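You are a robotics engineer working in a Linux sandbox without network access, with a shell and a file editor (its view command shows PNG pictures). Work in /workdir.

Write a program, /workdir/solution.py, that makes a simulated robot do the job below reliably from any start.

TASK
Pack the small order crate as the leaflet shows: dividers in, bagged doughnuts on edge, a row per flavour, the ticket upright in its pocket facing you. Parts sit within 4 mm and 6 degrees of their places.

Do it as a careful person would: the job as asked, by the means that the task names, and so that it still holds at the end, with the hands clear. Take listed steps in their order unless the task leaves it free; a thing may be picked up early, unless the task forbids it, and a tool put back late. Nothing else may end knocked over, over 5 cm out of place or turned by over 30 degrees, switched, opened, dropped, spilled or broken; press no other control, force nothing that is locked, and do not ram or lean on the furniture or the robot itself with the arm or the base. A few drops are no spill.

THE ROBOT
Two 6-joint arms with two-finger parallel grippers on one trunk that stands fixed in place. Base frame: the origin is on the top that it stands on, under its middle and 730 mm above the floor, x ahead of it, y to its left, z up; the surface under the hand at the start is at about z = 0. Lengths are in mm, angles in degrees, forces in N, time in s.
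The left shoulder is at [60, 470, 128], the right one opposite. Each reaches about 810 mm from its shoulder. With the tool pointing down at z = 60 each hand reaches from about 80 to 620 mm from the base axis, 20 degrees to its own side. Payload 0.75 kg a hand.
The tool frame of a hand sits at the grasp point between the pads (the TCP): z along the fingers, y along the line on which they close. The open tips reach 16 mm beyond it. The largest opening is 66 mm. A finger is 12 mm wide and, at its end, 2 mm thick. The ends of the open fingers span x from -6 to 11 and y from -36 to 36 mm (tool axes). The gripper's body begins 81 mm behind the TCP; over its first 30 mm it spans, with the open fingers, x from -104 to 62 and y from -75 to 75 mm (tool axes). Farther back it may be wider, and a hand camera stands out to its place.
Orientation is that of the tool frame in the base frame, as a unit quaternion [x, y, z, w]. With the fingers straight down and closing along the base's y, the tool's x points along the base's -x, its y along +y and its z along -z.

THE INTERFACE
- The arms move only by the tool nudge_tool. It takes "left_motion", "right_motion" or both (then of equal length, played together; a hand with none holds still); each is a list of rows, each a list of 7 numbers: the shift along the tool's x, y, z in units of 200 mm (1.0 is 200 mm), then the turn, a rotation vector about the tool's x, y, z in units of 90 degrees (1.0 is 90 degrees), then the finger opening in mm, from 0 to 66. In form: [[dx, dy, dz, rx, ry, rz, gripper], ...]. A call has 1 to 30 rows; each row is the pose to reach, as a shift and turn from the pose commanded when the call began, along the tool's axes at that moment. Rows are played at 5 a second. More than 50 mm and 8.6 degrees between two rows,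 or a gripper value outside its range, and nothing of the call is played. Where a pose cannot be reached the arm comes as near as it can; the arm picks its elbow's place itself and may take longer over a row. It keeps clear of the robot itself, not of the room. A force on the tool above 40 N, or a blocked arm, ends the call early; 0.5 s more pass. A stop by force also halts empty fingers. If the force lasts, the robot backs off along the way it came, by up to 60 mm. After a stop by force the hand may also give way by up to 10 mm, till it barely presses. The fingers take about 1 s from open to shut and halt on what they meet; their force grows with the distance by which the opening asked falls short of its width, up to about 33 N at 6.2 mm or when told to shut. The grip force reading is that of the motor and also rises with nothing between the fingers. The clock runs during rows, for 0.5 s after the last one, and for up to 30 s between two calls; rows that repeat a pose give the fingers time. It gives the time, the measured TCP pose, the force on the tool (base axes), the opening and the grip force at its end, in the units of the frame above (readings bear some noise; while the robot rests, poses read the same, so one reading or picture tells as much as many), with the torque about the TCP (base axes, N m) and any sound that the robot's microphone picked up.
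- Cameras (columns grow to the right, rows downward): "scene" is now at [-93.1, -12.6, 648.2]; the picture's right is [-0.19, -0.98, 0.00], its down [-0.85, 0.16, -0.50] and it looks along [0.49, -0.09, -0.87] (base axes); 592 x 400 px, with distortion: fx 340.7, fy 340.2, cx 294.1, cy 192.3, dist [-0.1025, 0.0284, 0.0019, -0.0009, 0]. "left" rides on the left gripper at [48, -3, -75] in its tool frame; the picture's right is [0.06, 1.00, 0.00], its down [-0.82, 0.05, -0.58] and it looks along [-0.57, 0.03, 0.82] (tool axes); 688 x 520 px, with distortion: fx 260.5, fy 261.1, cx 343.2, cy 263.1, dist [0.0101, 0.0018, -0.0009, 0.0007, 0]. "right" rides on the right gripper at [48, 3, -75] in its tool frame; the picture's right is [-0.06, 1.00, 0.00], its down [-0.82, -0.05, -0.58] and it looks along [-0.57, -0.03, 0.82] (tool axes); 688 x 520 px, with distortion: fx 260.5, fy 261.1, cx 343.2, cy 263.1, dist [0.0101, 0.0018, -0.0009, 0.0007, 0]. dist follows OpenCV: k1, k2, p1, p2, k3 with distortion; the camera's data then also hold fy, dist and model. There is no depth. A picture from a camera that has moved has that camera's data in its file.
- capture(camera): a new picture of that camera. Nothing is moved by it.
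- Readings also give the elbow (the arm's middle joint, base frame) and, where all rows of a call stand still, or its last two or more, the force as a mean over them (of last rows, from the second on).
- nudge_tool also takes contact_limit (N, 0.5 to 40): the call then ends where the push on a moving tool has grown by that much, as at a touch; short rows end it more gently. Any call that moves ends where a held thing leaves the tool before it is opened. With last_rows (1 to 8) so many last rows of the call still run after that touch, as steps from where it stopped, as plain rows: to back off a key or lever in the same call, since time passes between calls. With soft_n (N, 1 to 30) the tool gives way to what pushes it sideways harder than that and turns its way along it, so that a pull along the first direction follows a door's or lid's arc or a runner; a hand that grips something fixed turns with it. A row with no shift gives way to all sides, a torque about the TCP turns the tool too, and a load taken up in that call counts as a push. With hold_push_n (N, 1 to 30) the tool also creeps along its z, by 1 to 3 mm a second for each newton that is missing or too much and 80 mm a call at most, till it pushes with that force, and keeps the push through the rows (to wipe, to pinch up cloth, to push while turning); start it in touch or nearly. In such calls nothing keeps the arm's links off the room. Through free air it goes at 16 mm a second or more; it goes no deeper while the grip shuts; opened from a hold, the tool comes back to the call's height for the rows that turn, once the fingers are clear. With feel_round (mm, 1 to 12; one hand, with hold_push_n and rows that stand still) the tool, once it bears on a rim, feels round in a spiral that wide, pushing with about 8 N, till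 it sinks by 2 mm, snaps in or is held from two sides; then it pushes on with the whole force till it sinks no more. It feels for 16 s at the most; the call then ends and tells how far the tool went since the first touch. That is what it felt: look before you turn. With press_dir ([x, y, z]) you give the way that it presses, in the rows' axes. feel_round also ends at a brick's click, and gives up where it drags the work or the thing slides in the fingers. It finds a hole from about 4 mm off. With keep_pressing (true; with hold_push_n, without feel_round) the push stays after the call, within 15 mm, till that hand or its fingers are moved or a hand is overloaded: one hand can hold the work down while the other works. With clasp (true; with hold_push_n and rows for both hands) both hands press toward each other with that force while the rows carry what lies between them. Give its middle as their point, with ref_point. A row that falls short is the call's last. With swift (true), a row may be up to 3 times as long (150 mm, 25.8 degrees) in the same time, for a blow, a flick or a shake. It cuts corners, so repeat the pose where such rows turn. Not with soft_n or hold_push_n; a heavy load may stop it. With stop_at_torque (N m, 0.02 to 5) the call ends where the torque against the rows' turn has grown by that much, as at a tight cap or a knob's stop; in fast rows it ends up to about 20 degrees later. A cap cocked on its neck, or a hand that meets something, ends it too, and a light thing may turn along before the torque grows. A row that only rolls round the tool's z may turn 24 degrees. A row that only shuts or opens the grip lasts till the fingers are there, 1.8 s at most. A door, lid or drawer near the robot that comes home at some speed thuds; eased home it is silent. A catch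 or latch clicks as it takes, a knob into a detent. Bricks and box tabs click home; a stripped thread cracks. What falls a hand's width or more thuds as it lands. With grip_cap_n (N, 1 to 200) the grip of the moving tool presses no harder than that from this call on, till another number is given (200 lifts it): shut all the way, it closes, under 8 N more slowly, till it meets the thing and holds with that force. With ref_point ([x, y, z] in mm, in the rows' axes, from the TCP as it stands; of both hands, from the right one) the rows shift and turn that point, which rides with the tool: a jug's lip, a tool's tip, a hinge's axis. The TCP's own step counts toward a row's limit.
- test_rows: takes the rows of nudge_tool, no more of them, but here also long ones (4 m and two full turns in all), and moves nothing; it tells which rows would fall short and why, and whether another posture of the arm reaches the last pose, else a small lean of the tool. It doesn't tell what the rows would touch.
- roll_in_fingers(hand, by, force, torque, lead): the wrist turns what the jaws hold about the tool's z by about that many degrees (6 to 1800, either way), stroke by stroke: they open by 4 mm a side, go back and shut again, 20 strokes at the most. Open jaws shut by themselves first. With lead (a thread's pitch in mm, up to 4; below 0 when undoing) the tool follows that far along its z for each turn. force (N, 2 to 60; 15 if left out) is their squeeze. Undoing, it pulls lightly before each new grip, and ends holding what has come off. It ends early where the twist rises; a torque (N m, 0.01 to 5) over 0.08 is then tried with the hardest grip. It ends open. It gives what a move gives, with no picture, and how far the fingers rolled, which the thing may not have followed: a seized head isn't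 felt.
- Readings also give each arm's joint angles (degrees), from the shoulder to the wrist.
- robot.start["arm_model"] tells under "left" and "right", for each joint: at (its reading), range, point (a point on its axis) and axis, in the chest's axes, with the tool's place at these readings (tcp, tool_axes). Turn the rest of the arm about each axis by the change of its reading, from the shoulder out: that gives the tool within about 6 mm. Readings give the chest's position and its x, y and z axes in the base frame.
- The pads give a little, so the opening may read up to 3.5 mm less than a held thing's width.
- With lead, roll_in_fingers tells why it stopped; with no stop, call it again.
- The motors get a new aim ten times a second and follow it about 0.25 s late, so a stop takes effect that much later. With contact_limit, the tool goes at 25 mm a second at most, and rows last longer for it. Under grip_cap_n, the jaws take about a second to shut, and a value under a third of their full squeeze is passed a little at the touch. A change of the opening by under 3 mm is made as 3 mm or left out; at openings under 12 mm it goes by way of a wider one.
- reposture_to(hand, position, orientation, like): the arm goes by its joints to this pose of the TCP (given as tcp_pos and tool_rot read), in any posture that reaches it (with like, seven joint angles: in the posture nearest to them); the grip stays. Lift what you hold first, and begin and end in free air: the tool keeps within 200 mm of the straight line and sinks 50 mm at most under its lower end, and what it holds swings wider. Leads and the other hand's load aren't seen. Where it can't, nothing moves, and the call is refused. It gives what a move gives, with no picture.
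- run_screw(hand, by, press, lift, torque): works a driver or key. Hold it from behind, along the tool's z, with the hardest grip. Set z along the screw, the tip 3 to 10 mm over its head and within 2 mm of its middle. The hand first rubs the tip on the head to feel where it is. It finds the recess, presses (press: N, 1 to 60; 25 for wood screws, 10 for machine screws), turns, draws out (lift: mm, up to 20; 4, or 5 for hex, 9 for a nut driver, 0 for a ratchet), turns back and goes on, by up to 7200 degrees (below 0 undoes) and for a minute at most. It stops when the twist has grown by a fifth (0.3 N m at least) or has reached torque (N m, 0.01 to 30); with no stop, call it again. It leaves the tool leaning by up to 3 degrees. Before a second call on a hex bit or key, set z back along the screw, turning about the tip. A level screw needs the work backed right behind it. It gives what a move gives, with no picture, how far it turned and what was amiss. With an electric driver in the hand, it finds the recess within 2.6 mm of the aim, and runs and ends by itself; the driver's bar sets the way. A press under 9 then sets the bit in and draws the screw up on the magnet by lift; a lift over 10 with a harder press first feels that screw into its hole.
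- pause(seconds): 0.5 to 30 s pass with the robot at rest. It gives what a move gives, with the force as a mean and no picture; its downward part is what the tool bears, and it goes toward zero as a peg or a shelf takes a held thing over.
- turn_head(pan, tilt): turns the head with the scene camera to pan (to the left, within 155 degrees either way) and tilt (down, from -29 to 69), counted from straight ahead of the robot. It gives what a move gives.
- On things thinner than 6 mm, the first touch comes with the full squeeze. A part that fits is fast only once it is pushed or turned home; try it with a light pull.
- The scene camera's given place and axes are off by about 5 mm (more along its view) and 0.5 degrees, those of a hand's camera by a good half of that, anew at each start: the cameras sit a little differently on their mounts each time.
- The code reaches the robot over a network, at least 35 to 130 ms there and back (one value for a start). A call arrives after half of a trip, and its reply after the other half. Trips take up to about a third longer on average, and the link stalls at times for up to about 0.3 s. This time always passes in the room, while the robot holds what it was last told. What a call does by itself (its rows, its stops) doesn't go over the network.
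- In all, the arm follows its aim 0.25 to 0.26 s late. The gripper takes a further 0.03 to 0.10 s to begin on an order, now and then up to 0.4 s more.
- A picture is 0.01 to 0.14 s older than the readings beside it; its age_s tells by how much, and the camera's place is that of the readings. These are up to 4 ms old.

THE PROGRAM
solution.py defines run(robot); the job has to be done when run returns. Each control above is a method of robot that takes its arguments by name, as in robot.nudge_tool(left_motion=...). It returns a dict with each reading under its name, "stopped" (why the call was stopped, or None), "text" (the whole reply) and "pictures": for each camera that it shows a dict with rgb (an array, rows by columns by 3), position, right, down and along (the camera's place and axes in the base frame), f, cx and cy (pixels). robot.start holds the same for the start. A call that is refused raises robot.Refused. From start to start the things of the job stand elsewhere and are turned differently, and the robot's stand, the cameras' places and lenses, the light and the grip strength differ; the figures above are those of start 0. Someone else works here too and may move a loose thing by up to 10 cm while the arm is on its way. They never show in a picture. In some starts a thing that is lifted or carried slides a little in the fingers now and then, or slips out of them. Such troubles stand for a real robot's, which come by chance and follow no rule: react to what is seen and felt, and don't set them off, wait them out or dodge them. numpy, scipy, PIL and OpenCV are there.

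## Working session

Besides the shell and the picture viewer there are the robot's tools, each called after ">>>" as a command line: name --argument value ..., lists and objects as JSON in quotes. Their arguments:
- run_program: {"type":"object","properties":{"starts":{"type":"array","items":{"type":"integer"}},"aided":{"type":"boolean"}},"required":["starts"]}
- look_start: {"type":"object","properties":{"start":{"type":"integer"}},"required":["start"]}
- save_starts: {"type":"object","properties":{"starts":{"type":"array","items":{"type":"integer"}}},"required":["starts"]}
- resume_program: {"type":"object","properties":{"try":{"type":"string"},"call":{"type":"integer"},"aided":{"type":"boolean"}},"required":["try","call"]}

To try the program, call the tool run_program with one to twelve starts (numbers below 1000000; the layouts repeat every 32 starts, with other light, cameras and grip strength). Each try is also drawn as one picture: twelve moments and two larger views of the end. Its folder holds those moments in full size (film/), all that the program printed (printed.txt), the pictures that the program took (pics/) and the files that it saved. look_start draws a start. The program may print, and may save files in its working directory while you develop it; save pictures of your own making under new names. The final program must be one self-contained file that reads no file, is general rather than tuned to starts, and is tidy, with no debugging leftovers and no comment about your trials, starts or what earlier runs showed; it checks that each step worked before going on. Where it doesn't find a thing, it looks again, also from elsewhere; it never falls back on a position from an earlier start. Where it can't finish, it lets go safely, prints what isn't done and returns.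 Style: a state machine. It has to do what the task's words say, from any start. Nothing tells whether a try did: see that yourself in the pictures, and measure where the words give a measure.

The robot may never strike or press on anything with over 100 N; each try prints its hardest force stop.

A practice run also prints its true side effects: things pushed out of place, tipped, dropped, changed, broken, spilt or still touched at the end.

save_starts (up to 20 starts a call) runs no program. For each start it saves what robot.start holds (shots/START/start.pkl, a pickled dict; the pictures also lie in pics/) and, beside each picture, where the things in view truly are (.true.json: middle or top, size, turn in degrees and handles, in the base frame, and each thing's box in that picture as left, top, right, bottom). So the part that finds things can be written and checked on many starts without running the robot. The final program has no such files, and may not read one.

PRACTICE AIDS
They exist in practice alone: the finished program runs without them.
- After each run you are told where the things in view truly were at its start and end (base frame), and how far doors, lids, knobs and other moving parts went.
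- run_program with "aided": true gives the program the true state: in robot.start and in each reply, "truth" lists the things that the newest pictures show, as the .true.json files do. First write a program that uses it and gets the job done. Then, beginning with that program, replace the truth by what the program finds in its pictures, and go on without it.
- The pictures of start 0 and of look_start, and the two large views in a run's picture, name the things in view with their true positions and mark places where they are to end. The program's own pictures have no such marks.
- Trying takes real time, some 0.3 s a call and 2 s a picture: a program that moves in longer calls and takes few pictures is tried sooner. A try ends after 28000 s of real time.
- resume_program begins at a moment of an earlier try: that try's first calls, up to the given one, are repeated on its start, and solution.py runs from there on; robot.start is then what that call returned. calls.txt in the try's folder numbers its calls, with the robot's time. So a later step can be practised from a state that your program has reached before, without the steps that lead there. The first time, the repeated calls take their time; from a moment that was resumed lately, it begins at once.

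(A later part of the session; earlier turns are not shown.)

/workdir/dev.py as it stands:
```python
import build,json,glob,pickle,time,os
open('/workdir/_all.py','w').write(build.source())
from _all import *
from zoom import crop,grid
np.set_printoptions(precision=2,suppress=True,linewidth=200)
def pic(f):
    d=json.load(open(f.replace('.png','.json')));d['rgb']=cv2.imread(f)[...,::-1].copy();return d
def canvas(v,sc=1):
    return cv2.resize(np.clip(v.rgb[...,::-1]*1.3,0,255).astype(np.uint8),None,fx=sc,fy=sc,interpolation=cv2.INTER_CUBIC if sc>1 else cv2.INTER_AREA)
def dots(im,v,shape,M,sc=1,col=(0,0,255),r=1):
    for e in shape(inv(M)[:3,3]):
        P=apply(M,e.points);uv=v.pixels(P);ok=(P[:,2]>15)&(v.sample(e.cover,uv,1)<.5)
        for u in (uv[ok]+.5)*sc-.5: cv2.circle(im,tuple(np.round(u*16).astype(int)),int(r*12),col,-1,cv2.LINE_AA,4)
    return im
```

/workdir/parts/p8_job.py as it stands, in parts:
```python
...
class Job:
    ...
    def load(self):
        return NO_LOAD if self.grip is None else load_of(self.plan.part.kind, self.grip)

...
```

```bash
cd /workdir; cut -c1-220 runs/034_start21/notes.txt | head -90
```

```text
[11] crate scene 0.53 [-0.9 -0.8  3.6 -0.1 -0.2 -0.1]
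[13] fingers 0.92
[13] crate right 0.73 [-5.7  1.3  1.8  1.   0.7 -3.6]
[15] fingers 0.85
[15] crate right 0.68 [-1.  -0.8 -0.7 -0.2 -0.1 -0. ]
[17] fingers 0.92
[17] crate right 0.70 [ 0.2  0.9  0.5  0.2 -0.1  0. ]
[21] fingers 0.92
[21] crate left 0.77 [-19.1 -18.9   6.6  -3.1   2.6   2.1]
[23] fingers 0.90
[23] crate left 0.81 [-0.6 -0.7 -0.7 -0.1  0.1 -0.2]
[25] fingers 0.91
[25] crate left 0.75 [-0.7 -0.7  0.5 -0.2  0.1  0.2]
[25] pocket -4.992859
[25] map trays [array([ 333.5, -263.2]), array([283.9, 231.1])] 
      strawberry [ 147.4 -321.3] true-err [ 1.6  2.2  0.  -1.6] tilt 0 
      strawberry [403.3 232.5] true-err [ 2.4 -0.8  0.   2.7] tilt 0 
      strawberry [ 41.4 175.5] true-err [0.5 3.5 0.  0.5] tilt 0 
      chocolate [  71.9 -214.1] true-err [-2.1 -0.1  0.  -0.7] tilt 0 
      chocolate [223.4 272.9] true-err [ 3.9 -2.4  0.  -2.4] tilt 0 
      chocolate [120.4 327.8] true-err [2.7 5.1 0.  6.1] tilt 0 
      pineapple [ 272.4 -219.6] true-err [-1.6 -0.5  0.  -1.1] tilt 0 
      pineapple [ 324.7 -306.2] true-err [-1.1 -0.8  0.  -5.1] tilt 0 
      pineapple [283.5 274.6] true-err [ 5.6 -5.5  0.  -1.3] tilt 0 
      blueberry [281.6 187.9] true-err [ 2.9 -3.6  0.   1.6] tilt 0 
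      blueberry [ 385.  -314.2] true-err [-499.2 -107.     0.    -1.5] tilt 0 
      divider [ 404.3 -421.2] true-err [13.8 -1.1  0.  -0.6] tilt 0 
      divider [ 381.  -453.7] true-err [14.3 -1.3  0.  -0.6] tilt 0 
      ticket [337.6 389. ] true-err [-5.4  6.4  0.   4. ] tilt 0
[25] plan crate [279.  -19.8] left lean 0 True cost 0.1 [250. -10.] true-err [-0.4 -2.8  0.  -0.1] tilt 0
[27] crate left 0.86 [ 1.1  0.   0.6  0.2 -0.  -0. ]
[30] crate left 0.80 [ 1.  -0.9  0.   0.1  0.  -0. ]
[35] grasp 2.4
[38] carried true-err [ -2.9  -1.6 131.1  -0.2] tilt 2
[46] crate left 0.82 [ 0.7 -0.  -0.4 -0.  -0.   0. ]
[46] plan divider [ 404.3 -421.2] right lean 0 True cost 0.4 the left divider true-err [13.8 -1.1  0.  -0.6] tilt 0
[49] part 0.57 score 0.48 [-1.5 -0.4  0.   0.   0.   0.3] true-err [12.3 -1.4  0.  -0.3] tilt 0
[52] part 0.47 score 0.38 [-0.3 -0.2  0.   0.   0.   0. ] true-err [12.  -1.6  0.  -0.3] tilt 0
[57] grasp 2.7
[62] crate right 0.80 [-0.3 -1.6 -0.5 -0.   0.2 -0.1]
[62] held 0.28 [-0.4 -3.7  2.5] slid +10.2 [-0.4 -3.7  2.5] true-err [11.5 -0.4 -0.4  0.3] tilt 0
[65] hover [-0.5 -0.2 -0.5  0.1 -0.1 -0.3]
[69] held 0.22 [-3.4 -7.3  7.4] slid +8.9 [-3.4 -7.3  7.4] true-err [14.8  0.3  0.7 -0.3] tilt 6
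[69] feet [ -3.2 -25.1]
[69] entered False [ 2.2 -0.1 51.3  1.4  6.8 -0.2] w 3.0
[69] seated False [ 2.2 -0.1 51.3  1.4  6.8 -0.2] w 3.0
[73] crate right 0.73 [-0.3 -0.1 -0.2 -0.   0.1  0. ]
[73] held 0.32 [-0.1 -0.3  0.1] slid -0.4 [ 0.1 -0.5  0.2] true-err [11.7 -0.8 -5.1 -0. ] tilt 0
[76] hover [-0.8 -0.4 -0.1 -0.   0.2  0. ]
[78] held 0.36 [-1.8 -4.3  3.9] slid +15.9 [-1.8 -4.3  3.9] true-err [13.6 -0.3 -2.9 -0.1] tilt 4
[78] feet [ -6.5 -17.6]
[78] entered True [ 2.4  1.2 53.6  0.4  3.5 -0.1] w 2.7
  reply nudge_tool {'stopped in row 7 (right hand)': "the force on the tool changed by as much as was asked; the commanded pose now lies on the row's line, as far along as the tool got"}
  reply nudge_tool {'stopped in row 3 (right hand)': "the force on the tool changed by as much as was asked; the commanded pose now lies on the row's line, as far along as the tool got"}
  reply nudge_tool {'stopped in row 3 (right hand)': "the force on the tool changed by as much as was asked; the commanded pose now lies on the row's line, as far along as the tool got"}
[83] seated False [ 5.7 -2.7 44.9  0.6  1.1 -0.2] w 2.7
[88] crate right 0.40 [-2.3  2.2  0.1  0.1  0.1  0.9]
[88] crate right 0.76 [-2.4 -6.7 -0.2 -0.   0.   1.5]
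[88] held 0.55 [-7.2 -6.9 14.3] slid +20.0 [-7.2 -6.9 14.3] true-err [19.7  0.6 -0.8 -0.6] tilt 14
[91] hover [-0.7 -0.5  1.7 -0.  -0.1 -0.1]
[94] held 0.53 [-1.8 -4.9  4.7] slid +16.4 [-1.8 -4.9  4.7] true-err [16.2  0.8 -1.5 -0.9] tilt 5
[94] feet [ -5.6 -18.8]
[94] entered True [ 2.7 -0.1 53.4  0.6  4.1  0.2] w 2.7
  reply nudge_tool {'stopped in row 7 (right hand)': "the force on the tool changed by as much as was asked; the commanded pose now lies on the row's line, as far along as the tool got"}
  reply nudge_tool {'stopped in row 4 (right hand)': "the force on the tool changed by as much as was asked; the commanded pose now lies on the row's line, as far along as the tool got"}
  reply nudge_tool {'stopped in row 7 (right hand)': "the force on the tool changed by as much as was asked; the commanded pose now lies on the row's line, as far along as the tool got"}
[99] seated False [ 7.1  0.6 35.9  1.2  0.1  0.8] w 2.7
[104] crate right 0.44 [ 0.1  0.7 -0.2  0.   0.   0.4]
[104] crate right 0.74 [ 0.1 -9.7 -0.1 -0.   0.1  0.7]
[104] held 0.01 [ 0.  0. -0.] slid +4.7 [  5.8   8.5 -12.4] true-err [24.3 -0.2  2.7  0.2] tilt 24
[107] hover [ 0.6  0.2 -0.7  0.2  0.2  0.1]
[109] held 0.00 [ 0.  0. -0.] slid +3.7 [-11.6 -13.7  20. ] true-err [23.9  0.4  2.8 -0. ] tilt 23
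[109] feet [-14.2 -13.9]
[109] entered True [ 1.9 -0.2 51.6 -0.2 -0.1  0. ] w 2.7
  reply nudge_tool {'stopped in row 7 (right hand)': "the force on the tool changed by as much as was asked; the commanded pose now lies on the row's line, as far along as the tool got"}
  reply nudge_tool {'stopped in row 2 (right hand)': "the force on the tool changed by as much as was asked; the commanded pose now lies on the row's line, as far along as the tool got"}
  reply nudge_tool {'stopped in row 4 (right hand)': "the force on the tool changed by as much as was asked; the commanded pose now lies on the row's line, as far along as the tool got"}
[114] seated False [ 2.6 -1.2 41.3 -0.6 -1.2  0.4] w 2.7
[119] crate right 0.72 [ 1.2 -0.2  0.  -0.  -0.1  0.3]
[119] held 0.23 [ 3.7  8.9 -8.7] slid +6.4 [ 3.7  8.9 -8.7] true-err [27.3 -0.4  4.6 -0.1] tilt 28
[122] hover [ 0.1 -0.7  0.3  0.  -0.1 -0.3]
[124] held 0.00 [ 0.  0. -0.] slid +2.7 [  5.6  16.2 -19.4] true-err [32.7  0.2  8.3  0. ] tilt 36
[124] feet [-12.1 -11.3]
[124] entered True [-1.3  1.2 54.   0.2 -0.3  0. ] w 2.7
  reply nudge_tool {'stopped in row 6 (right hand)': "the force on the tool changed by as much as was asked; the commanded pose now lies on the row's line, as far along as the tool got"}
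  reply nudge_tool {'stopped in row 2 (right hand)': "the force on the tool changed by as much as was asked; the commanded pose now lies on the row's line, as far along as the tool got"}
  reply nudge_tool {'stopped in row 3 (right hand)': "the force on the tool changed by as much as was asked; the commanded pose now lies on the row's line, as far along as the tool got"}
[129] seated False [-4.2  2.4 48.7  0.3 -0.6  0.9] w 2.7
[134] crate right 0.47 [-1.4  0.4 -0.3 -0.   0.   0.1]
[134] crate right 0.74 [-1.5  7.1 -0.2 -0.   0.  -0. ]
```

View /workdir/runs/034_start21/film.png

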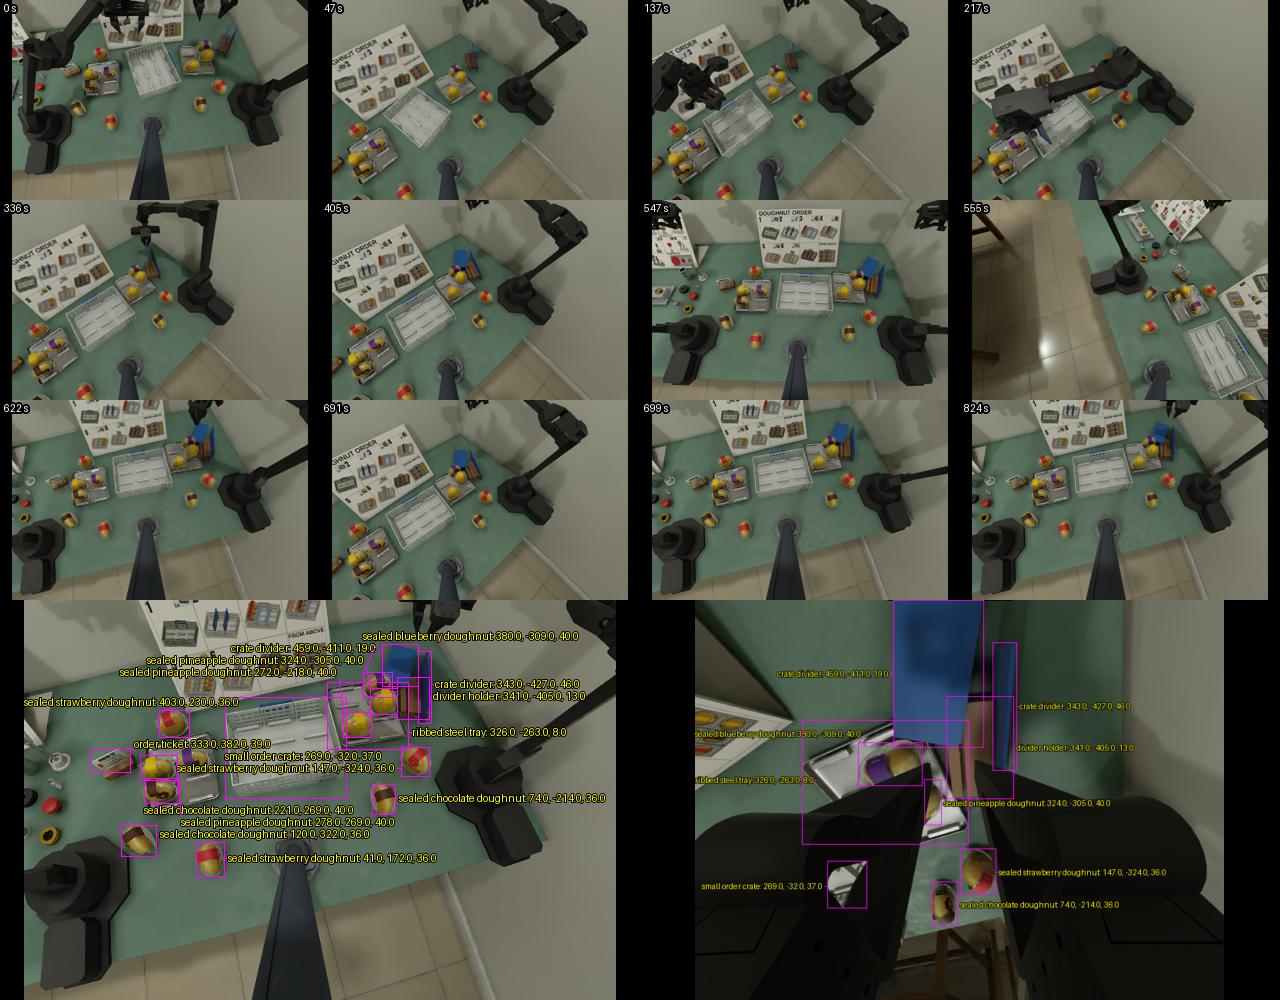

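```bash
cd /workdir && export OMP_NUM_THREADS=1 OPENBLAS_NUM_THREADS=1 && python t_n.py 034_start21 49 52 62 73; grep -h "plan divider" -A3 runs/034*/notes.txt runs/026*/notes.txt runs/028*/notes.txt | grep -E "plan|part" | sed 's/.*\(plan divider\|part\).*true-err/\1/' | awk '{printf "%s | ", $0} NR%3==0 {print ""}' | cut -c1-200 | head -50
```

```text
plan divider [-0.8 -6.   0.  -0.5] tilt 0 | part [1.5 1.7 0.  0.1] tilt 0 | part [3.  0.8 0.  0.4] tilt 0 | 
plan divider [-1.5 -6.   0.  -0.5] tilt 0 | part [2.5 0.4 0.  0. ] tilt 0 | part [ 2.7 -0.1  0.   0.2] tilt 0 | 
plan divider [-4.   3.6  0.   0.3] tilt 0 | part [0.4 0.5 0.  0.7] tilt 0 | part [0.3 1.1 0.  0.8] tilt 0 | 
plan divider [-3.8  3.6  0.   0.3] tilt 0 | part [0.8 0.6 0.  0.7] tilt 0 | part [1.1 1.2 0.  0.7] tilt 0 | 
plan divider [13.8 -1.1  0.  -0.6] tilt 0 | part [12.3 -1.4  0.  -0.3] tilt 0 | part [12.  -1.6  0.  -0.3] tilt 0 | 
plan divider [-29.4  41.3  27.   75.7] tilt 92 | part [-26.6  40.5  27.   76.1] tilt 92 | plan divider [  0.7 -42.6   0.   -0.4] tilt 0 | 
part [  0.6 -40.9   0.  -12.1] tilt 0 | plan divider [  0.6 -42.9   0.   -0.5] tilt 0 | part [  0.6 -42.2   0.   -2.1] tilt 0 | 
plan divider [  2.3 -43.2   0.   -0.4] tilt 0 | part [  2.5 -41.5   0.  -12.6] tilt 0 | plan divider [  0.8 -43.8   0.   -0.5] tilt 0 | 
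part [  0.8 -42.4   0.   -3.4] tilt 0 | le "solution.py", line 1303, in follow_part | plan divider [ 0.3 -2.3  0.  -0.4] tilt 0 | 
part [ 2.4 -0.2  0.  -0.3] tilt 0 | part [ 2.7  0.2  0.  -0.5] tilt 0 | plan divider [ 0.8 -2.3  0.  -0.4] tilt 0 | 
part [ 2.6 -0.   0.  -0.4] tilt 0 | part [ 3.   0.3  0.  -0.4] tilt 0 | plan divider [ 2.8  0.9  0.  -0.1] tilt 0 | 
part [3.8 0.2 0.  0.6] tilt 0 | part [3.7 0.2 0.  0.6] tilt 0 | plan divider [ 2.9  0.7  0.  -0.1] tilt 0 | 
part [4.1 0.4 0.  0.8] tilt 0 | part [3.9 0.2 0.  0.7] tilt 0 | plan divider [-0.1  5.8  0.  -0. ] tilt 0 | 
part [-5.6 -4.4  0.   0.4] tilt 0 | part [-7.  -3.4  0.   0.6] tilt 0 | plan divider [-0.3  5.9  0.  -0. ] tilt 0 | 
part [-8.  -3.2  0.   0. ] tilt 0 | part [-8.8 -2.5  0.   0. ] tilt 0 | plan divider [-1.8 -2.   0.  -0.5] tilt 0 | 
part [-0.2 -3.5  0.  -0.4] tilt 0 | part [-0.7 -3.5  0.  -0.5] tilt 0 | plan divider [-2.2 -2.3  0.  -0.5] tilt 0 | 
part [-0.8 -4.   0.  -0.4] tilt 0 | part [-1.6 -3.5  0.  -0.6] tilt 0 | plan divider [ 0.3 -1.6  0.   0.3] tilt 0 | 
part [-8.4 -5.4  0.   0.3] tilt 0 | part [-8.1 -4.2  0.   0.4] tilt 0 | plan divider [ 0.2 -2.6  0.   0.3] tilt 0 | 
part [-7.  -5.1  0.   0.1] tilt 0 | part [-7.1 -4.5  0.   0.3] tilt 0 | plan divider [-3.4  4.8  0.  -0.3] tilt 0 | 
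part [-4.3  0.7  0.  -0.4] tilt 0 | part [-4.5  0.6  0.  -0.3] tilt 0 | plan divider [-3.4  4.4  0.  -0.3] tilt 0 | 
part [-4.4  1.1  0.  -0.4] tilt 0 | part [-4.   1.   0.  -0.4] tilt 0 | plan divider [-1.  -3.5  0.  -0.6] tilt 0 | 
part [ 7.3  3.1  0.  -0.1] tilt 0 | part [ 8.2  2.3  0.  -0.2] tilt 0 | plan divider [-0.6 -3.5  0.  -0.6] tilt 0 | 
part [ 9.5  0.   0.  -0. ] tilt 0 | part [ 9.8 -0.7  0.  -0.1] tilt 0 | plan divider [-6.3  0.2  0.  -0.7] tilt 0 | 
part [-2.8 -4.1  0.  -0.2] tilt 0 | part [-2.9 -4.   0.  -0.2] tilt 0 | plan divider [-5.8  0.2  0.  -0.7] tilt 0 | 
part [-2.8 -3.9  0.  -0.3] tilt 0 | part [-2.5 -4.   0.  -0.3] tilt 0 | plan divider [-1.5 -0.8  0.  -0.6] tilt 0 | 
part [ 1.6  0.1  0.  -0.2] tilt 0 | part [ 2.2  0.2  0.  -0.3] tilt 0 | plan divider [-2.1  0.1  0.  -0.6] tilt 0 | 
part [ 0.5  1.3  0.  -0.2] tilt 0 | part [ 0.8  1.1  0.  -0.3] tilt 0 | plan divider [-3.1  6.   0.  -0.3] tilt 0 | 
part [-8.7 -1.8  0.  -0.5] tilt 0 | part [-9.3 -1.1  0.  -0.5] tilt 0 | plan divider [-2.8  7.1  0.  -0.3] tilt 0 | 
part [-8.7  0.   0.  -0.7] tilt 0 | part [-9.6  0.8  0.  -0.7] tilt 0 | plan divider [-1.9 -3.2  0.   0.1] tilt 0 | 
part [-4.1  2.7  0.  -0.4] tilt 0 | part [-4.3  2.1  0.  -0.5] tilt 0 | plan divider [-2.5 -3.3  0.   0.1] tilt 0 | 
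part [-3.8  3.6  0.  -0.4] tilt 0 | part [-4.3  2.8  0.  -0.4] tilt 0 | plan divider [ 0.1  4.4  0.  -0.1] tilt 0 | 
part [-2.1 -0.6  0.   0.2] tilt 0 | part [-1.9  0.1  0.   0.1] tilt 0 | plan divider [ 0.5  4.   0.  -0.1] tilt 0 | 
part [-2.4 -0.8  0.   0.2] tilt 0 | part [-2.5 -0.4  0.   0.1] tilt 0 | plan divider [ 2.8  2.1  0.  -0.3] tilt 0 | 
part [ 8.6 -0.5  0.   0.2] tilt 0 | part [ 8.6 -0.4  0.   0.1] tilt 0 | plan divider [ 3.1  1.9  0.  -0.3] tilt 0 | 
part [10.  -2.3  0.   0. ] tilt 0 | part [ 9.7 -2.9  0.   0.2] tilt 0 | plan divider [ 2.1 -2.2  0.  -0.6] tilt 0 | 
part [ 2.9 -1.   0.  -0.4] tilt 0 | part [ 3.5 -1.2  0.  -0.4] tilt 0 | plan divider [ 2.7 -2.7  0.  -0.6] tilt 0 | 
part [ 3.2 -2.2  0.  -0.4] tilt 0 | part [ 3.2 -2.1  0.  -0.5] tilt 0 | plan divider [0.2 2.1 0.  0.1] tilt 0 | 
part [ 0.5 -2.2  0.   0. ] tilt 0 | part [-0.4 -1.3  0.  -0. ] tilt 0 | plan divider [-0.3  2.1  0.   0.1] tilt 0 | 
part [-1.5 -1.9  0.  -0.2] tilt 0 | part [-2.1 -1.8  0.  -0.1] tilt 0 | plan divider [-9.9  6.1  0.  -1. ] tilt 0 | 
part [-5.4  1.7  0.  -0.5] tilt 0 | part [-5.6  1.9  0.  -0.6] tilt 0 | plan divider [-8.8  6.1  0.  -1. ] tilt 0 | 
part [-5.9  2.   0.  -0.6] tilt 0 | part [-5.7  1.9  0.  -0.7] tilt 0 | 
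```

View /workdir/pics/a.png

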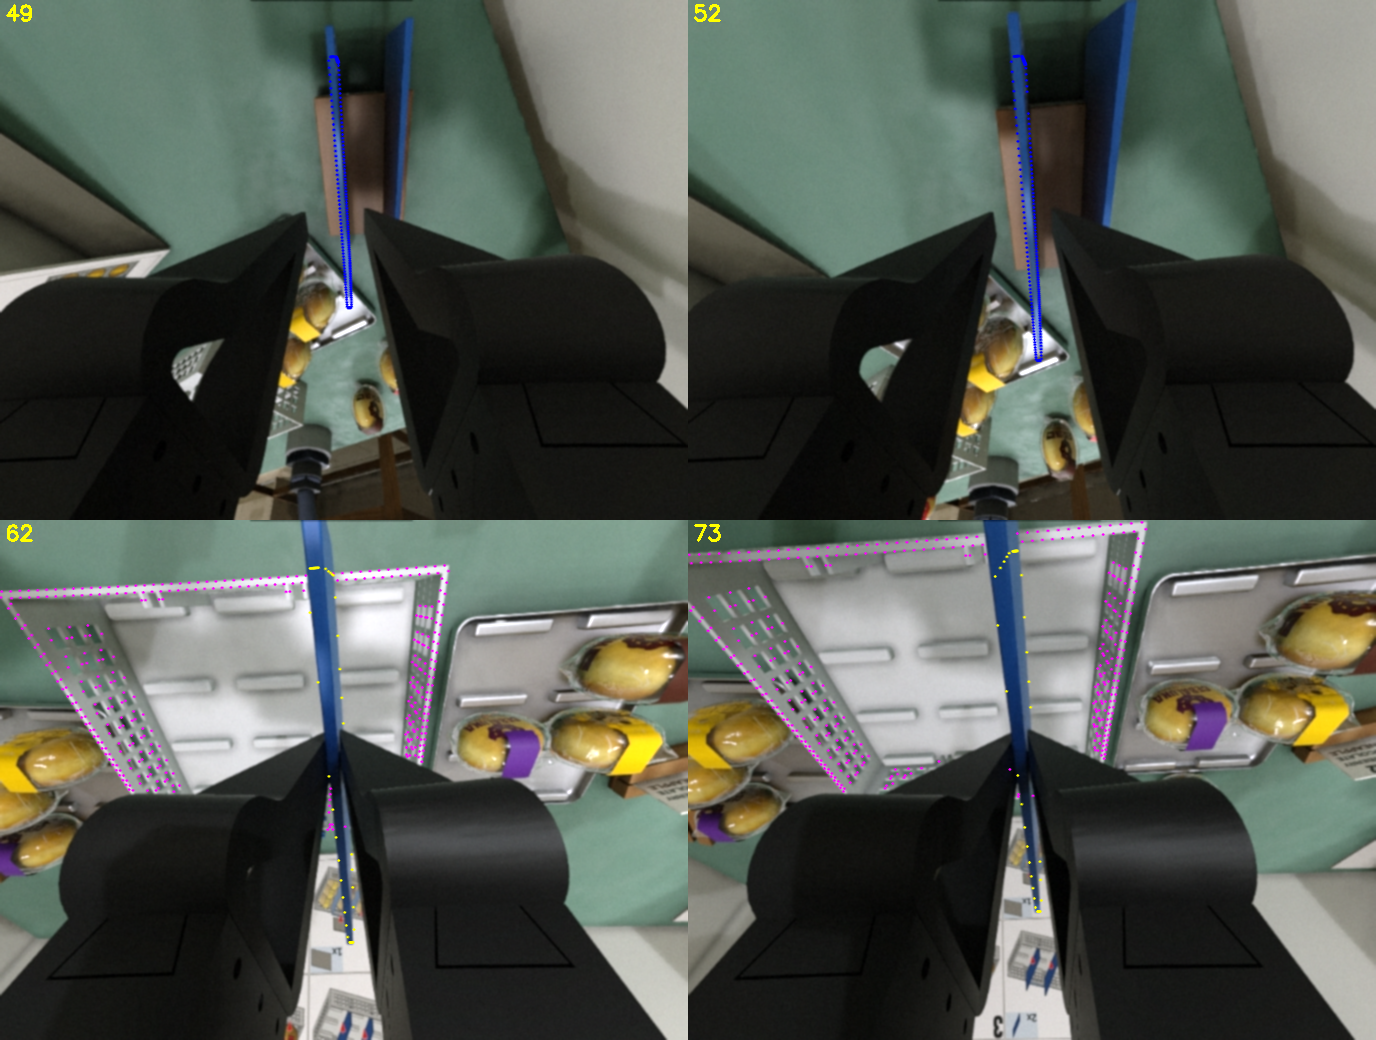

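```bash
cd /workdir; for s in 20; do grep -n -E "TROUBLE|plan|grasp|carried" runs/034_start$s/notes.txt | cut -c1-200 | head -60; done; echo; tail -25 runs/034_start30/notes.txt | cut -c1-200 | head -20; echo; head -40 runs/034_start23/notes.txt | cut -c1-150 | tail -32
```

```text
30:[25] plan crate [249.2 -99.5] right lean 0 True cost 3.6 [200. -70.] true-err [-2.4 -0.2  0.   0.2] tilt 0
33:[37] grasp 2.4
35:[39] TROUBLE grasp: the right arm was stopped (stopped: stopped in row 10 (right hand): the held thing left the tool; the commanded pose is now the measured one)
52:[49] plan crate [248.4 -97.4] right lean 0 True cost 3.1 [200. -80.] true-err [-2.3 -0.1  0.   0.2] tilt 0
55:[59] grasp 2.4
57:[62] TROUBLE set_down: the right arm was stopped (stopped: stopped in row 4 (right hand): the held thing left the tool; the commanded pose is now the measured one)
74:[110] plan crate [251.5 -84.5] right lean 0 True cost 5.4 [200. -80.] true-err [-2.  -0.3  0.  -0.2] tilt 0
77:[121] grasp 2.4
78:[124] carried true-err [  1.4  -1.6 131.9  -0.1] tilt 2
81:[133] plan divider [ 363.  -443.4] right lean 0 True cost 0.2 the right divider true-err [-4.   3.6  0.   0.3] tilt 0
84:[143] grasp 2.8
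94:[158] plan divider [ 363.2 -483.4] right lean 0 True cost 0.3 the left divider true-err [-3.8  3.6  0.   0.3] tilt 0
97:[168] grasp 2.8
107:[188] plan strawberry [459.2 312.6] left lean 0 True cost 0.0 the near strawberry doughnut true-err [4.4 1.6 0.  0. ] tilt 0
110:[200] grasp 40.6
120:[220] plan strawberry [142.6 149.1] left lean 0 True cost 0.0 the near strawberry doughnut true-err [ 1.2  3.3  0.  -1.4] tilt 0
123:[230] grasp 40.6
178:[313] carried true-err [  2.1   4.8 -20.3   0.6] tilt 4
179:[319] plan strawberry [ 448.3 -359.5] right lean 0 True cost 0.0 the middle strawberry doughnut true-err [ -0.6   5.7   0.  -10.7] tilt 0
182:[330] grasp 40.6
184:[332] TROUBLE grasp: the right arm was stopped (stopped: stopped in row 8 (right hand): the held thing left the tool; the commanded pose is now the measured one)
199:[344] plan strawberry [149.8  -0.5] left lean 0 True cost 0.0 the middle strawberry doughnut true-err [-0.5  0.2  0.  -1.3] tilt 0
202:[355] grasp 40.9
212:[373] plan strawberry [ 451.5 -360.3] right lean 0 True cost 0.0 the far strawberry doughnut true-err [-1.   5.5  0.  -9.8] tilt 0
215:[384] grasp 40.6
225:[400] plan strawberry [144.4 145.5] left lean 10 True cost 0.1 the near strawberry doughnut true-err [ 0.7  3.8  0.  -1.2] tilt 0
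228:[411] grasp 40.9
238:[431] plan chocolate [ 361.8 -569.9] right lean 0 True cost 0.0 the far chocolate doughnut true-err [ 1.1 -0.8  0.  -1.7] tilt 0
241:[442] grasp 40.9
251:[459] plan chocolate [252.  398.6] left lean 10 True cost 0.1 the near chocolate doughnut true-err [ 0.8  1.9  0.  -4.6] tilt 0
254:[466] TROUBLE grasp: the chocolate is not where it was
265:[476] plan chocolate [240.6 349. ] left lean 10 True cost 0.1 the near chocolate doughnut true-err [ 2.7  2.4  0.  -2. ] tilt 0
268:[486] grasp 40.9
270:[488] TROUBLE grasp: the left arm was stopped (stopped: stopped in row 8 (left hand): the held thing left the tool; the commanded pose is now the measured one)
281:[538] plan chocolate [237.1 346. ] left lean 10 True cost 0.1 the near chocolate doughnut true-err [ 2.3  2.   0.  -1.3] tilt 0
284:[550] grasp 40.6
294:[569] plan chocolate [369.5 124. ] left lean 10 True cost 0.1 the middle chocolate doughnut true-err [2.1 1.3 0.  2.3] tilt 0
297:[579] grasp 40.6
307:[595] plan pineapple [ 444.9 -254.8] right lean 0 True cost 0.0 the near pineapple doughnut true-err [ 2.4  3.   0.  -4.3] tilt 0
310:[607] grasp 40.6
320:[623] plan pineapple [ 134.3 -284.4] right lean 0 True cost 0.0 the far pineapple doughnut true-err [-5.   1.7  0.   3.1] tilt 0
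323:[633] grasp 40.9
333:[649] plan pineapple [457.8 123.5] left lean 30 True cost 0.7 the middle pineapple doughnut true-err [2.2 2.4 0.  0.9] tilt 0
336:[661] grasp 40.9
346:[677] plan ticket [173.5 349.6] left lean 15 True cost 5.1 the ticket true-err [-1.7 -0.1  0.   1.7] tilt 0
349:[688] grasp 0.7
373:[714] plan pineapple [ 262.6 -161.2] right lean 0 True cost 0.0 the far pineapple doughnut true-err [ 1.1  3.6 -0.7  0.4] tilt 0
376:[725] grasp 40.6

[310] part 0.55 score 0.55 [ 0.2 -0.3  0.   0.   0.   0.1] true-err [ 0.1 -8.2  0.   0.5] tilt 0
[310] TROUBLE grasp: the right arm cannot reach there
[311] TROUBLE recover: the right arm cannot reach there
[312] TROUBLE recover: the right arm cannot reach there
[313] TROUBLE recover: the right arm cannot reach there
[314] TROUBLE recover: the right arm cannot reach there
^
  File "solution.py", line 1116, in follow
    raise Trouble(f"the {self.side} arm cannot reach there")
<run_path>.Trouble: the right arm cannot reach there

During handling of the above exception, another exception occurred:

Traceback (most recent call last):
  File "solution.py", line 1740, in run
    try: _run(spy)
         ~~~~^^^^^
  File "solution.py", line 1676, in run
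    note(job, "TROUBLE", None, f"{state}: {trouble}")
    ~~~~^^^^^^^^^^^^^^^^^^^^^^^^^^^^^^^^^^^^^^^^^^^^^

[20] crate left 0.68 [-0.6 -1.2  1.4 -0.6  1.2 -3.3]
[22] fingers 0.85
[22] crate left 0.67 [-2.  -1.2  0.1 -0.2 -0.1  0.2]
[24] fingers 0.90
[24] crate left 0.66 [ 0.9  1.   0.6  0.1 -0.1 -0.2]
[24] pocket -4.44687
[24] map trays [array([333. , -21.9]), array([ 362.8, -524.1])] 
      strawberry [ 363.8 -484.2] true-err [-5.   1.7  0.  -2.5] tilt 0 
      strawberry [ 404.9 -247.8] true-err [-3.6  2.2  0.  -2.4] tilt 0 
      strawberry [504.  -53.2] true-err [-0.2  0.1  0.   1.6] tilt 0 
      chocolate [104.8 -86.3] true-err [1.5 3.7 0.  1.5] tilt 0 
      chocolate [178.4 141.5] true-err [1.  1.4 0.  0.4] tilt 0 
      chocolate [ 313.  -573.6] true-err [-6.4  2.6  0.   0.5] tilt 0 
      pineapple [ 413.5 -168.1] true-err [-4.5  0.5  0.   3.9] tilt 0 
      pineapple [ 417.9 -353.1] true-err [-4.6  2.4  0.   4.4] tilt 0 
      pineapple [ 193.6 -514.4] true-err [-2.5  4.8  0.  -0.8] tilt 0 
      blueberry [326.9 -69.3] true-err [-4.3  1.1  0.   3.2] tilt 0 
      blueberry [ 429.4 -560.4] true-err [-2.4 -0.2  0.   2.6] tilt 0 
      divider [ 233.9 -723.6] true-err [-4.8  5.6  0.  -0.3] tilt 0 
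      divider [ 232.  -683.7] true-err [-4.7  5.6  0.  -0.3] tilt 0 
      ticket [310.4 184.5] true-err [-1.1  2.6  0.   1.9] tilt 0
[24] plan crate [ 175.6 -282.4] right lean 0 True cost 35.9 [ 250. -250.] true-err [-3.2 -1.   0.   0.2] tilt 0
[28] crate right 0.69 [-0.5  0.6 -0.   0.1 -0.3  0.3]
  reply test_rows {'right hand would fall short': "row 3 (row 3: the arm would meet the robot's body; short by 17.0 mm and 0.0 degrees; no clear postu
[29] plan crate [ 174.1 -281.7] right lean 0 True cost 36.0 [ 250. -250.] true-err [-4.8 -0.9  0.   0.4] tilt 0
[31] crate right 0.74 [-1.2 -1.1 -0.2 -0.  -0.1  0. ]
  reply test_rows {'right hand would fall short': "row 3 (row 3: the arm would meet the robot's body; short by 17.0 mm and 0.0 degrees; no clear postu
[32] TROUBLE choose: no arm can make the next move
[40] crate scene 0.57 [-0.2 -0.   0.1  0.  -0.  -0.1]
[40] map trays [array([332.9, -21.4]), array([ 359.4, -527. ]), array([ 588.2, -206.8])] 
      strawberry [ 361.5 -483.6] true-err [-4.2  3.9  0.  -2.8] tilt 0 
      strawberry [ 403.8 -247.3] true-err [-4.   3.3  0.  -1.5] tilt 0 
```

View /workdir/runs/034_start23/film.png

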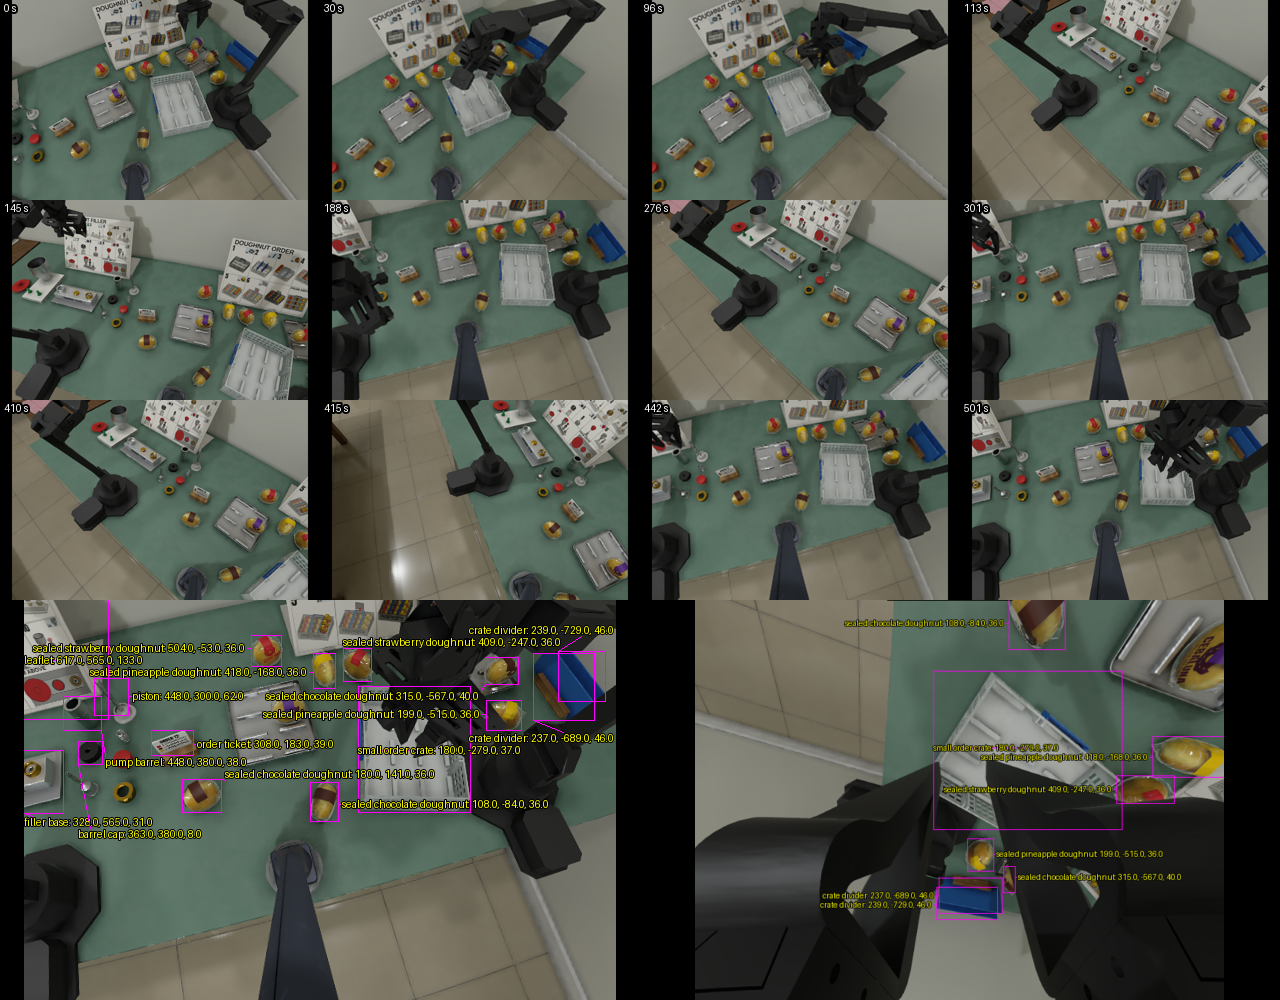

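```bash
cd /workdir; echo 29; grep -n -E "TROUBLE|plan|held|entered|seated|check" runs/034_start29/notes.txt | grep -v reply| cut -c1-170 | sed -n 1,62p; echo 30;  grep -n -E "plan|part " runs/034_start30/notes.txt | cut -c1-200 | tail -4; python - <<'E'
import pickle
L=pickle.load(open('/workdir/runs/034_start30/log.pkl','rb'))
for l in L:
    if l[0]=='call' and l[1]>305: print(l[1],l[2],l[4].get('right_joint angles'),l[4].get('right_tcp_pos'))
E
```

```text
29
30:[25] plan divider [ 373.7 -521.6] right lean 0 True cost 0.0 the left divider true-err [-3.4  4.8  0.  -0.3] tilt 0
35:[42] held 0.61 [-0.6 -3.6  1.6] slid +15.7 [-0.6 -3.6  1.6] true-err [ 1.  -0.4  0.9  0.2] tilt 2
37:[47] held 0.63 [ 0.1  0.2 -0.1] slid +1.0 [ 0.3 -0.3 -0.5] true-err [-0.1 -0.4 -2.3  0. ] tilt 0
39:[47] entered True [-0.6 -0.  52.9  0.  -0.1  0. ] w 2.6
40:[48] seated True [-0.4  0.6 -0.4  0.3 -0.1 -0.1] w 2.6
42:[53] check the left divider 0.71 score 0.71 [-0.3 -0.5 -0.1] true-err [-0.5 -0.4 -0.6 -0. ] tilt 0
43:[53] plan divider [ 353.9 -486.8] right lean 0 True cost 0.0 the right divider true-err [-3.4  4.4  0.  -0.3] tilt 0
48:[68] held 0.31 [-0.6  0.  -0. ] slid +14.6 [-0.6 -1.7 -0.4] true-err [-0.2  0.4 -0.6 -0.2] tilt 0
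50:[73] held 0.59 [-0.1 -1.8 -0.3] slid +9.9 [-0.1 -1.8 -0.3] true-err [-0.  -0.1 -0.8  0.1] tilt 0
52:[73] entered True [ 0.4  0.3 52.  -0.1 -0.4  0.1] w 2.6
53:[74] seated True [ 0.1  0.1 -1.  -0.1  0.1 -0. ] w 2.6
55:[79] check the right divider 0.47 score 0.46 [ 0.2 -0.4 -0.2] true-err [-0.5  0.7 -0.5  0. ] tilt 0
56:[79] plan strawberry [424.4 145.1] left lean 0 True cost 0.0 the middle strawberry doughnut true-err [1.  1.3 0.  1.2] tilt 0
61:[95] held 0.57 [-0.  -0.1  0. ] slid +1.7 [-0.1 -0.4 -0.1] true-err [-1.2 -1.5  0.1 -0.2] tilt 1
64:[102] held 0.00 [-0.  0.  0.] slid +3.9 [  5.8   1.3 -20. ] true-err [-1.9 -3.3 56.2  7. ] tilt 0
66:[102] entered True [-0.4 -0.5 57.3 -0.1  0.2  0. ] w 0.0
70:[107] seated False [-0.4 -1.4 25.6  0.  -0.4 -0. ] w 0.0
71:[109] TROUBLE insert: the strawberry has left the fingers
86:[121] plan strawberry [ 140.4 -257.6] right lean 0 True cost 0.0 the near strawberry doughnut true-err [ 3.   0.1  0.  -1.1] tilt 0
91:[136] held 0.82 [ 0.1 -0.1  0. ] slid -0.6 [ 0.1 -0.3  0.2] true-err [ 0.4  0.6 -0.7 -0.1] tilt 0
93:[145] held 0.79 [ 0.  -0.1  0. ] slid +0.2 [ 0.  -0.1  0.1] true-err [ 0.8  0.7 -0.1 -0.2] tilt 0
95:[145] entered True [ 0.8  1.3 62.6  0.   0.  -0.2] w 40.6
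96:[146] seated True [ 0.6  1.1  0.3  0.2 -0.2 -0.1] w 40.6
98:[151] check the near strawberry doughnut 0.43 score 0.36 [-0.5 -2.1  0.1] true-err [-0.2  2.7  0.1 -0. ] tilt 0
99:[151] plan strawberry [331.9  14.8] left lean 0 True cost 0.0 the middle strawberry doughnut true-err [ 2.  -1.6  0.  -1.8] tilt 0
104:[169] held 0.60 [0. 0. 0.] slid +1.2 [-0.3  0.   0.7] true-err [-1.2 -0.4 -0.4  0.4] tilt 1
106:[176] held 0.62 [ 0.  -0.1  0. ] slid +0.8 [-0.2 -0.1  0.5] true-err [-1.5 -1.2  0.4  0.7] tilt 1
108:[176] entered True [-0.2 -0.7 63.5  0.3 -0.1 -0.3] w 40.6
109:[177] seated True [ 0.9 -1.2  0.6  0.1 -0.3 -0.2] w 40.9
111:[182] check the middle strawberry doughnut 0.43 score 0.40 [ 1.8 -0.9 -0. ] true-err [-2.1  0.5 -1.   1. ] tilt 0
112:[182] plan strawberry [125.4 340.1] left lean 20 False cost 0.9 [ 70. 140.] true-err [-2.5  3.4  0.   2.4] tilt 0
117:[203] plan strawberry [ 70.7 139.8] left lean 10 True cost 0.1 the far strawberry doughnut true-err [-5.3 -1.2  0.   0.2] tilt 0
122:[220] held 0.75 [ 0.  -0.1  0. ] slid +1.8 [ 0.  -0.4  0.4] true-err [ 0.1 -1.  -2.2  0.3] tilt 1
124:[225] held 0.75 [ 0. -0.  0.] slid -0.7 [ 0.  -0.1  0.3] true-err [-0.2 -0.9 -1.7  0.2] tilt 1
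126:[225] entered True [-1.1 -0.5 61.4 -0.2  0.4  0.2] w 40.6
127:[226] seated True [-0.3 -0.4 -0.4  0.1  0.   0.3] w 40.6
129:[231] check the far strawberry doughnut 0.57 score 0.53 [-0.5  0.3 -0. ] true-err [ 1.  -0.5 -1.   0. ] tilt 0
130:[231] plan chocolate [131.5  16.6] right lean 0 True cost 0.0 the far chocolate doughnut true-err [ 0.3  1.6  0.  -1.4] tilt 0
135:[248] held 0.65 [-0. -0.  0.] slid +0.5 [-0.1 -0.1  0.3] true-err [-0.2 -0.5  0.1 -0. ] tilt 1
137:[257] held 0.75 [-0.  0.  0.] slid +1.0 [-0.1 -0.1  0.4] true-err [-0.3 -0.7  1.  -0.2] tilt 1
139:[257] entered True [ 0.6 -0.3 60.8 -0.  -0.1 -0.2] w 40.9
140:[258] seated True [-0.   0.2  0.2  0.2  0.1  0.1] w 40.9
142:[263] check the far chocolate doughnut 0.51 score 0.51 [ 1.5 -0.3  0.1] true-err [-0.9 -0.5 -0.3 -0. ] tilt 0
143:[263] plan chocolate [110.6 -71.1] right lean 0 True cost 0.0 the middle chocolate doughnut true-err [-4.8 -0.8  0.   0.7] tilt 0
148:[277] TROUBLE align: the right arm was stopped (stopped: stopped in row 9 (right hand): the held thing left the tool; the commanded pose is now the measured one)
158:[288] plan chocolate [325.3 141.3] left lean 10 True cost 0.1 the near chocolate doughnut true-err [ 3.2 -0.7  0.   0.9] tilt 0
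163:[303] TROUBLE align: the left arm was stopped (stopped: stopped in row 25 (left hand): the held thing left the tool; the commanded pose is now the measured one)
173:[352] plan chocolate [ 230.  -189.5] right lean 0 True cost 0.0 the near chocolate doughnut true-err [-113.     5.8   19.   -35.3] tilt 90
175:[355] TROUBLE approach: the chocolate is not where it was
185:[401] plan chocolate [ 285.7 -124.8] right lean 0 True cost 0.0 the near chocolate doughnut true-err [-56.8 101.3   0.    0.5] tilt 0
187:[404] TROUBLE approach: the chocolate is not where it was
198:[450] plan chocolate [ 283.3 -123.3] right lean 0 True cost 0.0 the near chocolate doughnut true-err [-55.3 103.7   0.    0.5] tilt 0
200:[453] TROUBLE approach: the chocolate is not where it was
212:    note(job, "TROUBLE", None, f"{state}: {trouble}")
30
149:[283] part 0.60 score 0.59 [0.2 0.3 0.  0.  0.  0.4] true-err [10.5  1.4  0.  -0.5] tilt 0
160:[304] plan pineapple [280.5 164.9] right lean 30 True cost 1.0 the middle pineapple doughnut true-err [-4.1 -2.5  0.   1.1] tilt 0
161:[307] part 0.50 score 0.49 [ 3.9 -5.4  0.   0.   0.  -0.7] true-err [-0.1 -7.9  0.   0.4] tilt 0
162:[310] part 0.55 score 0.55 [ 0.2 -0.3  0.   0.   0.   0.1] true-err [ 0.1 -8.2  0.   0.5] tilt 0
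306 nudge_tool [65.8, 47.6, 0.0, 29.1, 13.6, 78.5, -27.2] [279.0, 129.1, 178.8]
307 capture None None
308 test_rows None None
309 nudge_tool [66.1, 51.8, 0.0, 32.5, 13.7, 71.4, -28.4] [283.9, 145.1, 120.5]
310 capture None None
311 nudge_tool [66.1, 51.8, 0.0, 32.8, 13.6, 71.2, -28.5] [284.1, 144.6, 118.4]
312 nudge_tool [66.1, 51.8, 0.0, 32.8, 13.5, 71.2, -28.5] [284.0, 144.3, 118.3]
313 nudge_tool [66.1, 51.8, 0.0, 32.8, 13.5, 71.2, -28.5] [283.9, 144.3, 118.3]
314 nudge_tool [66.1, 51.7, 0.0, 32.9, 13.5, 71.2, -28.5] [283.9, 144.3, 118.2]
```

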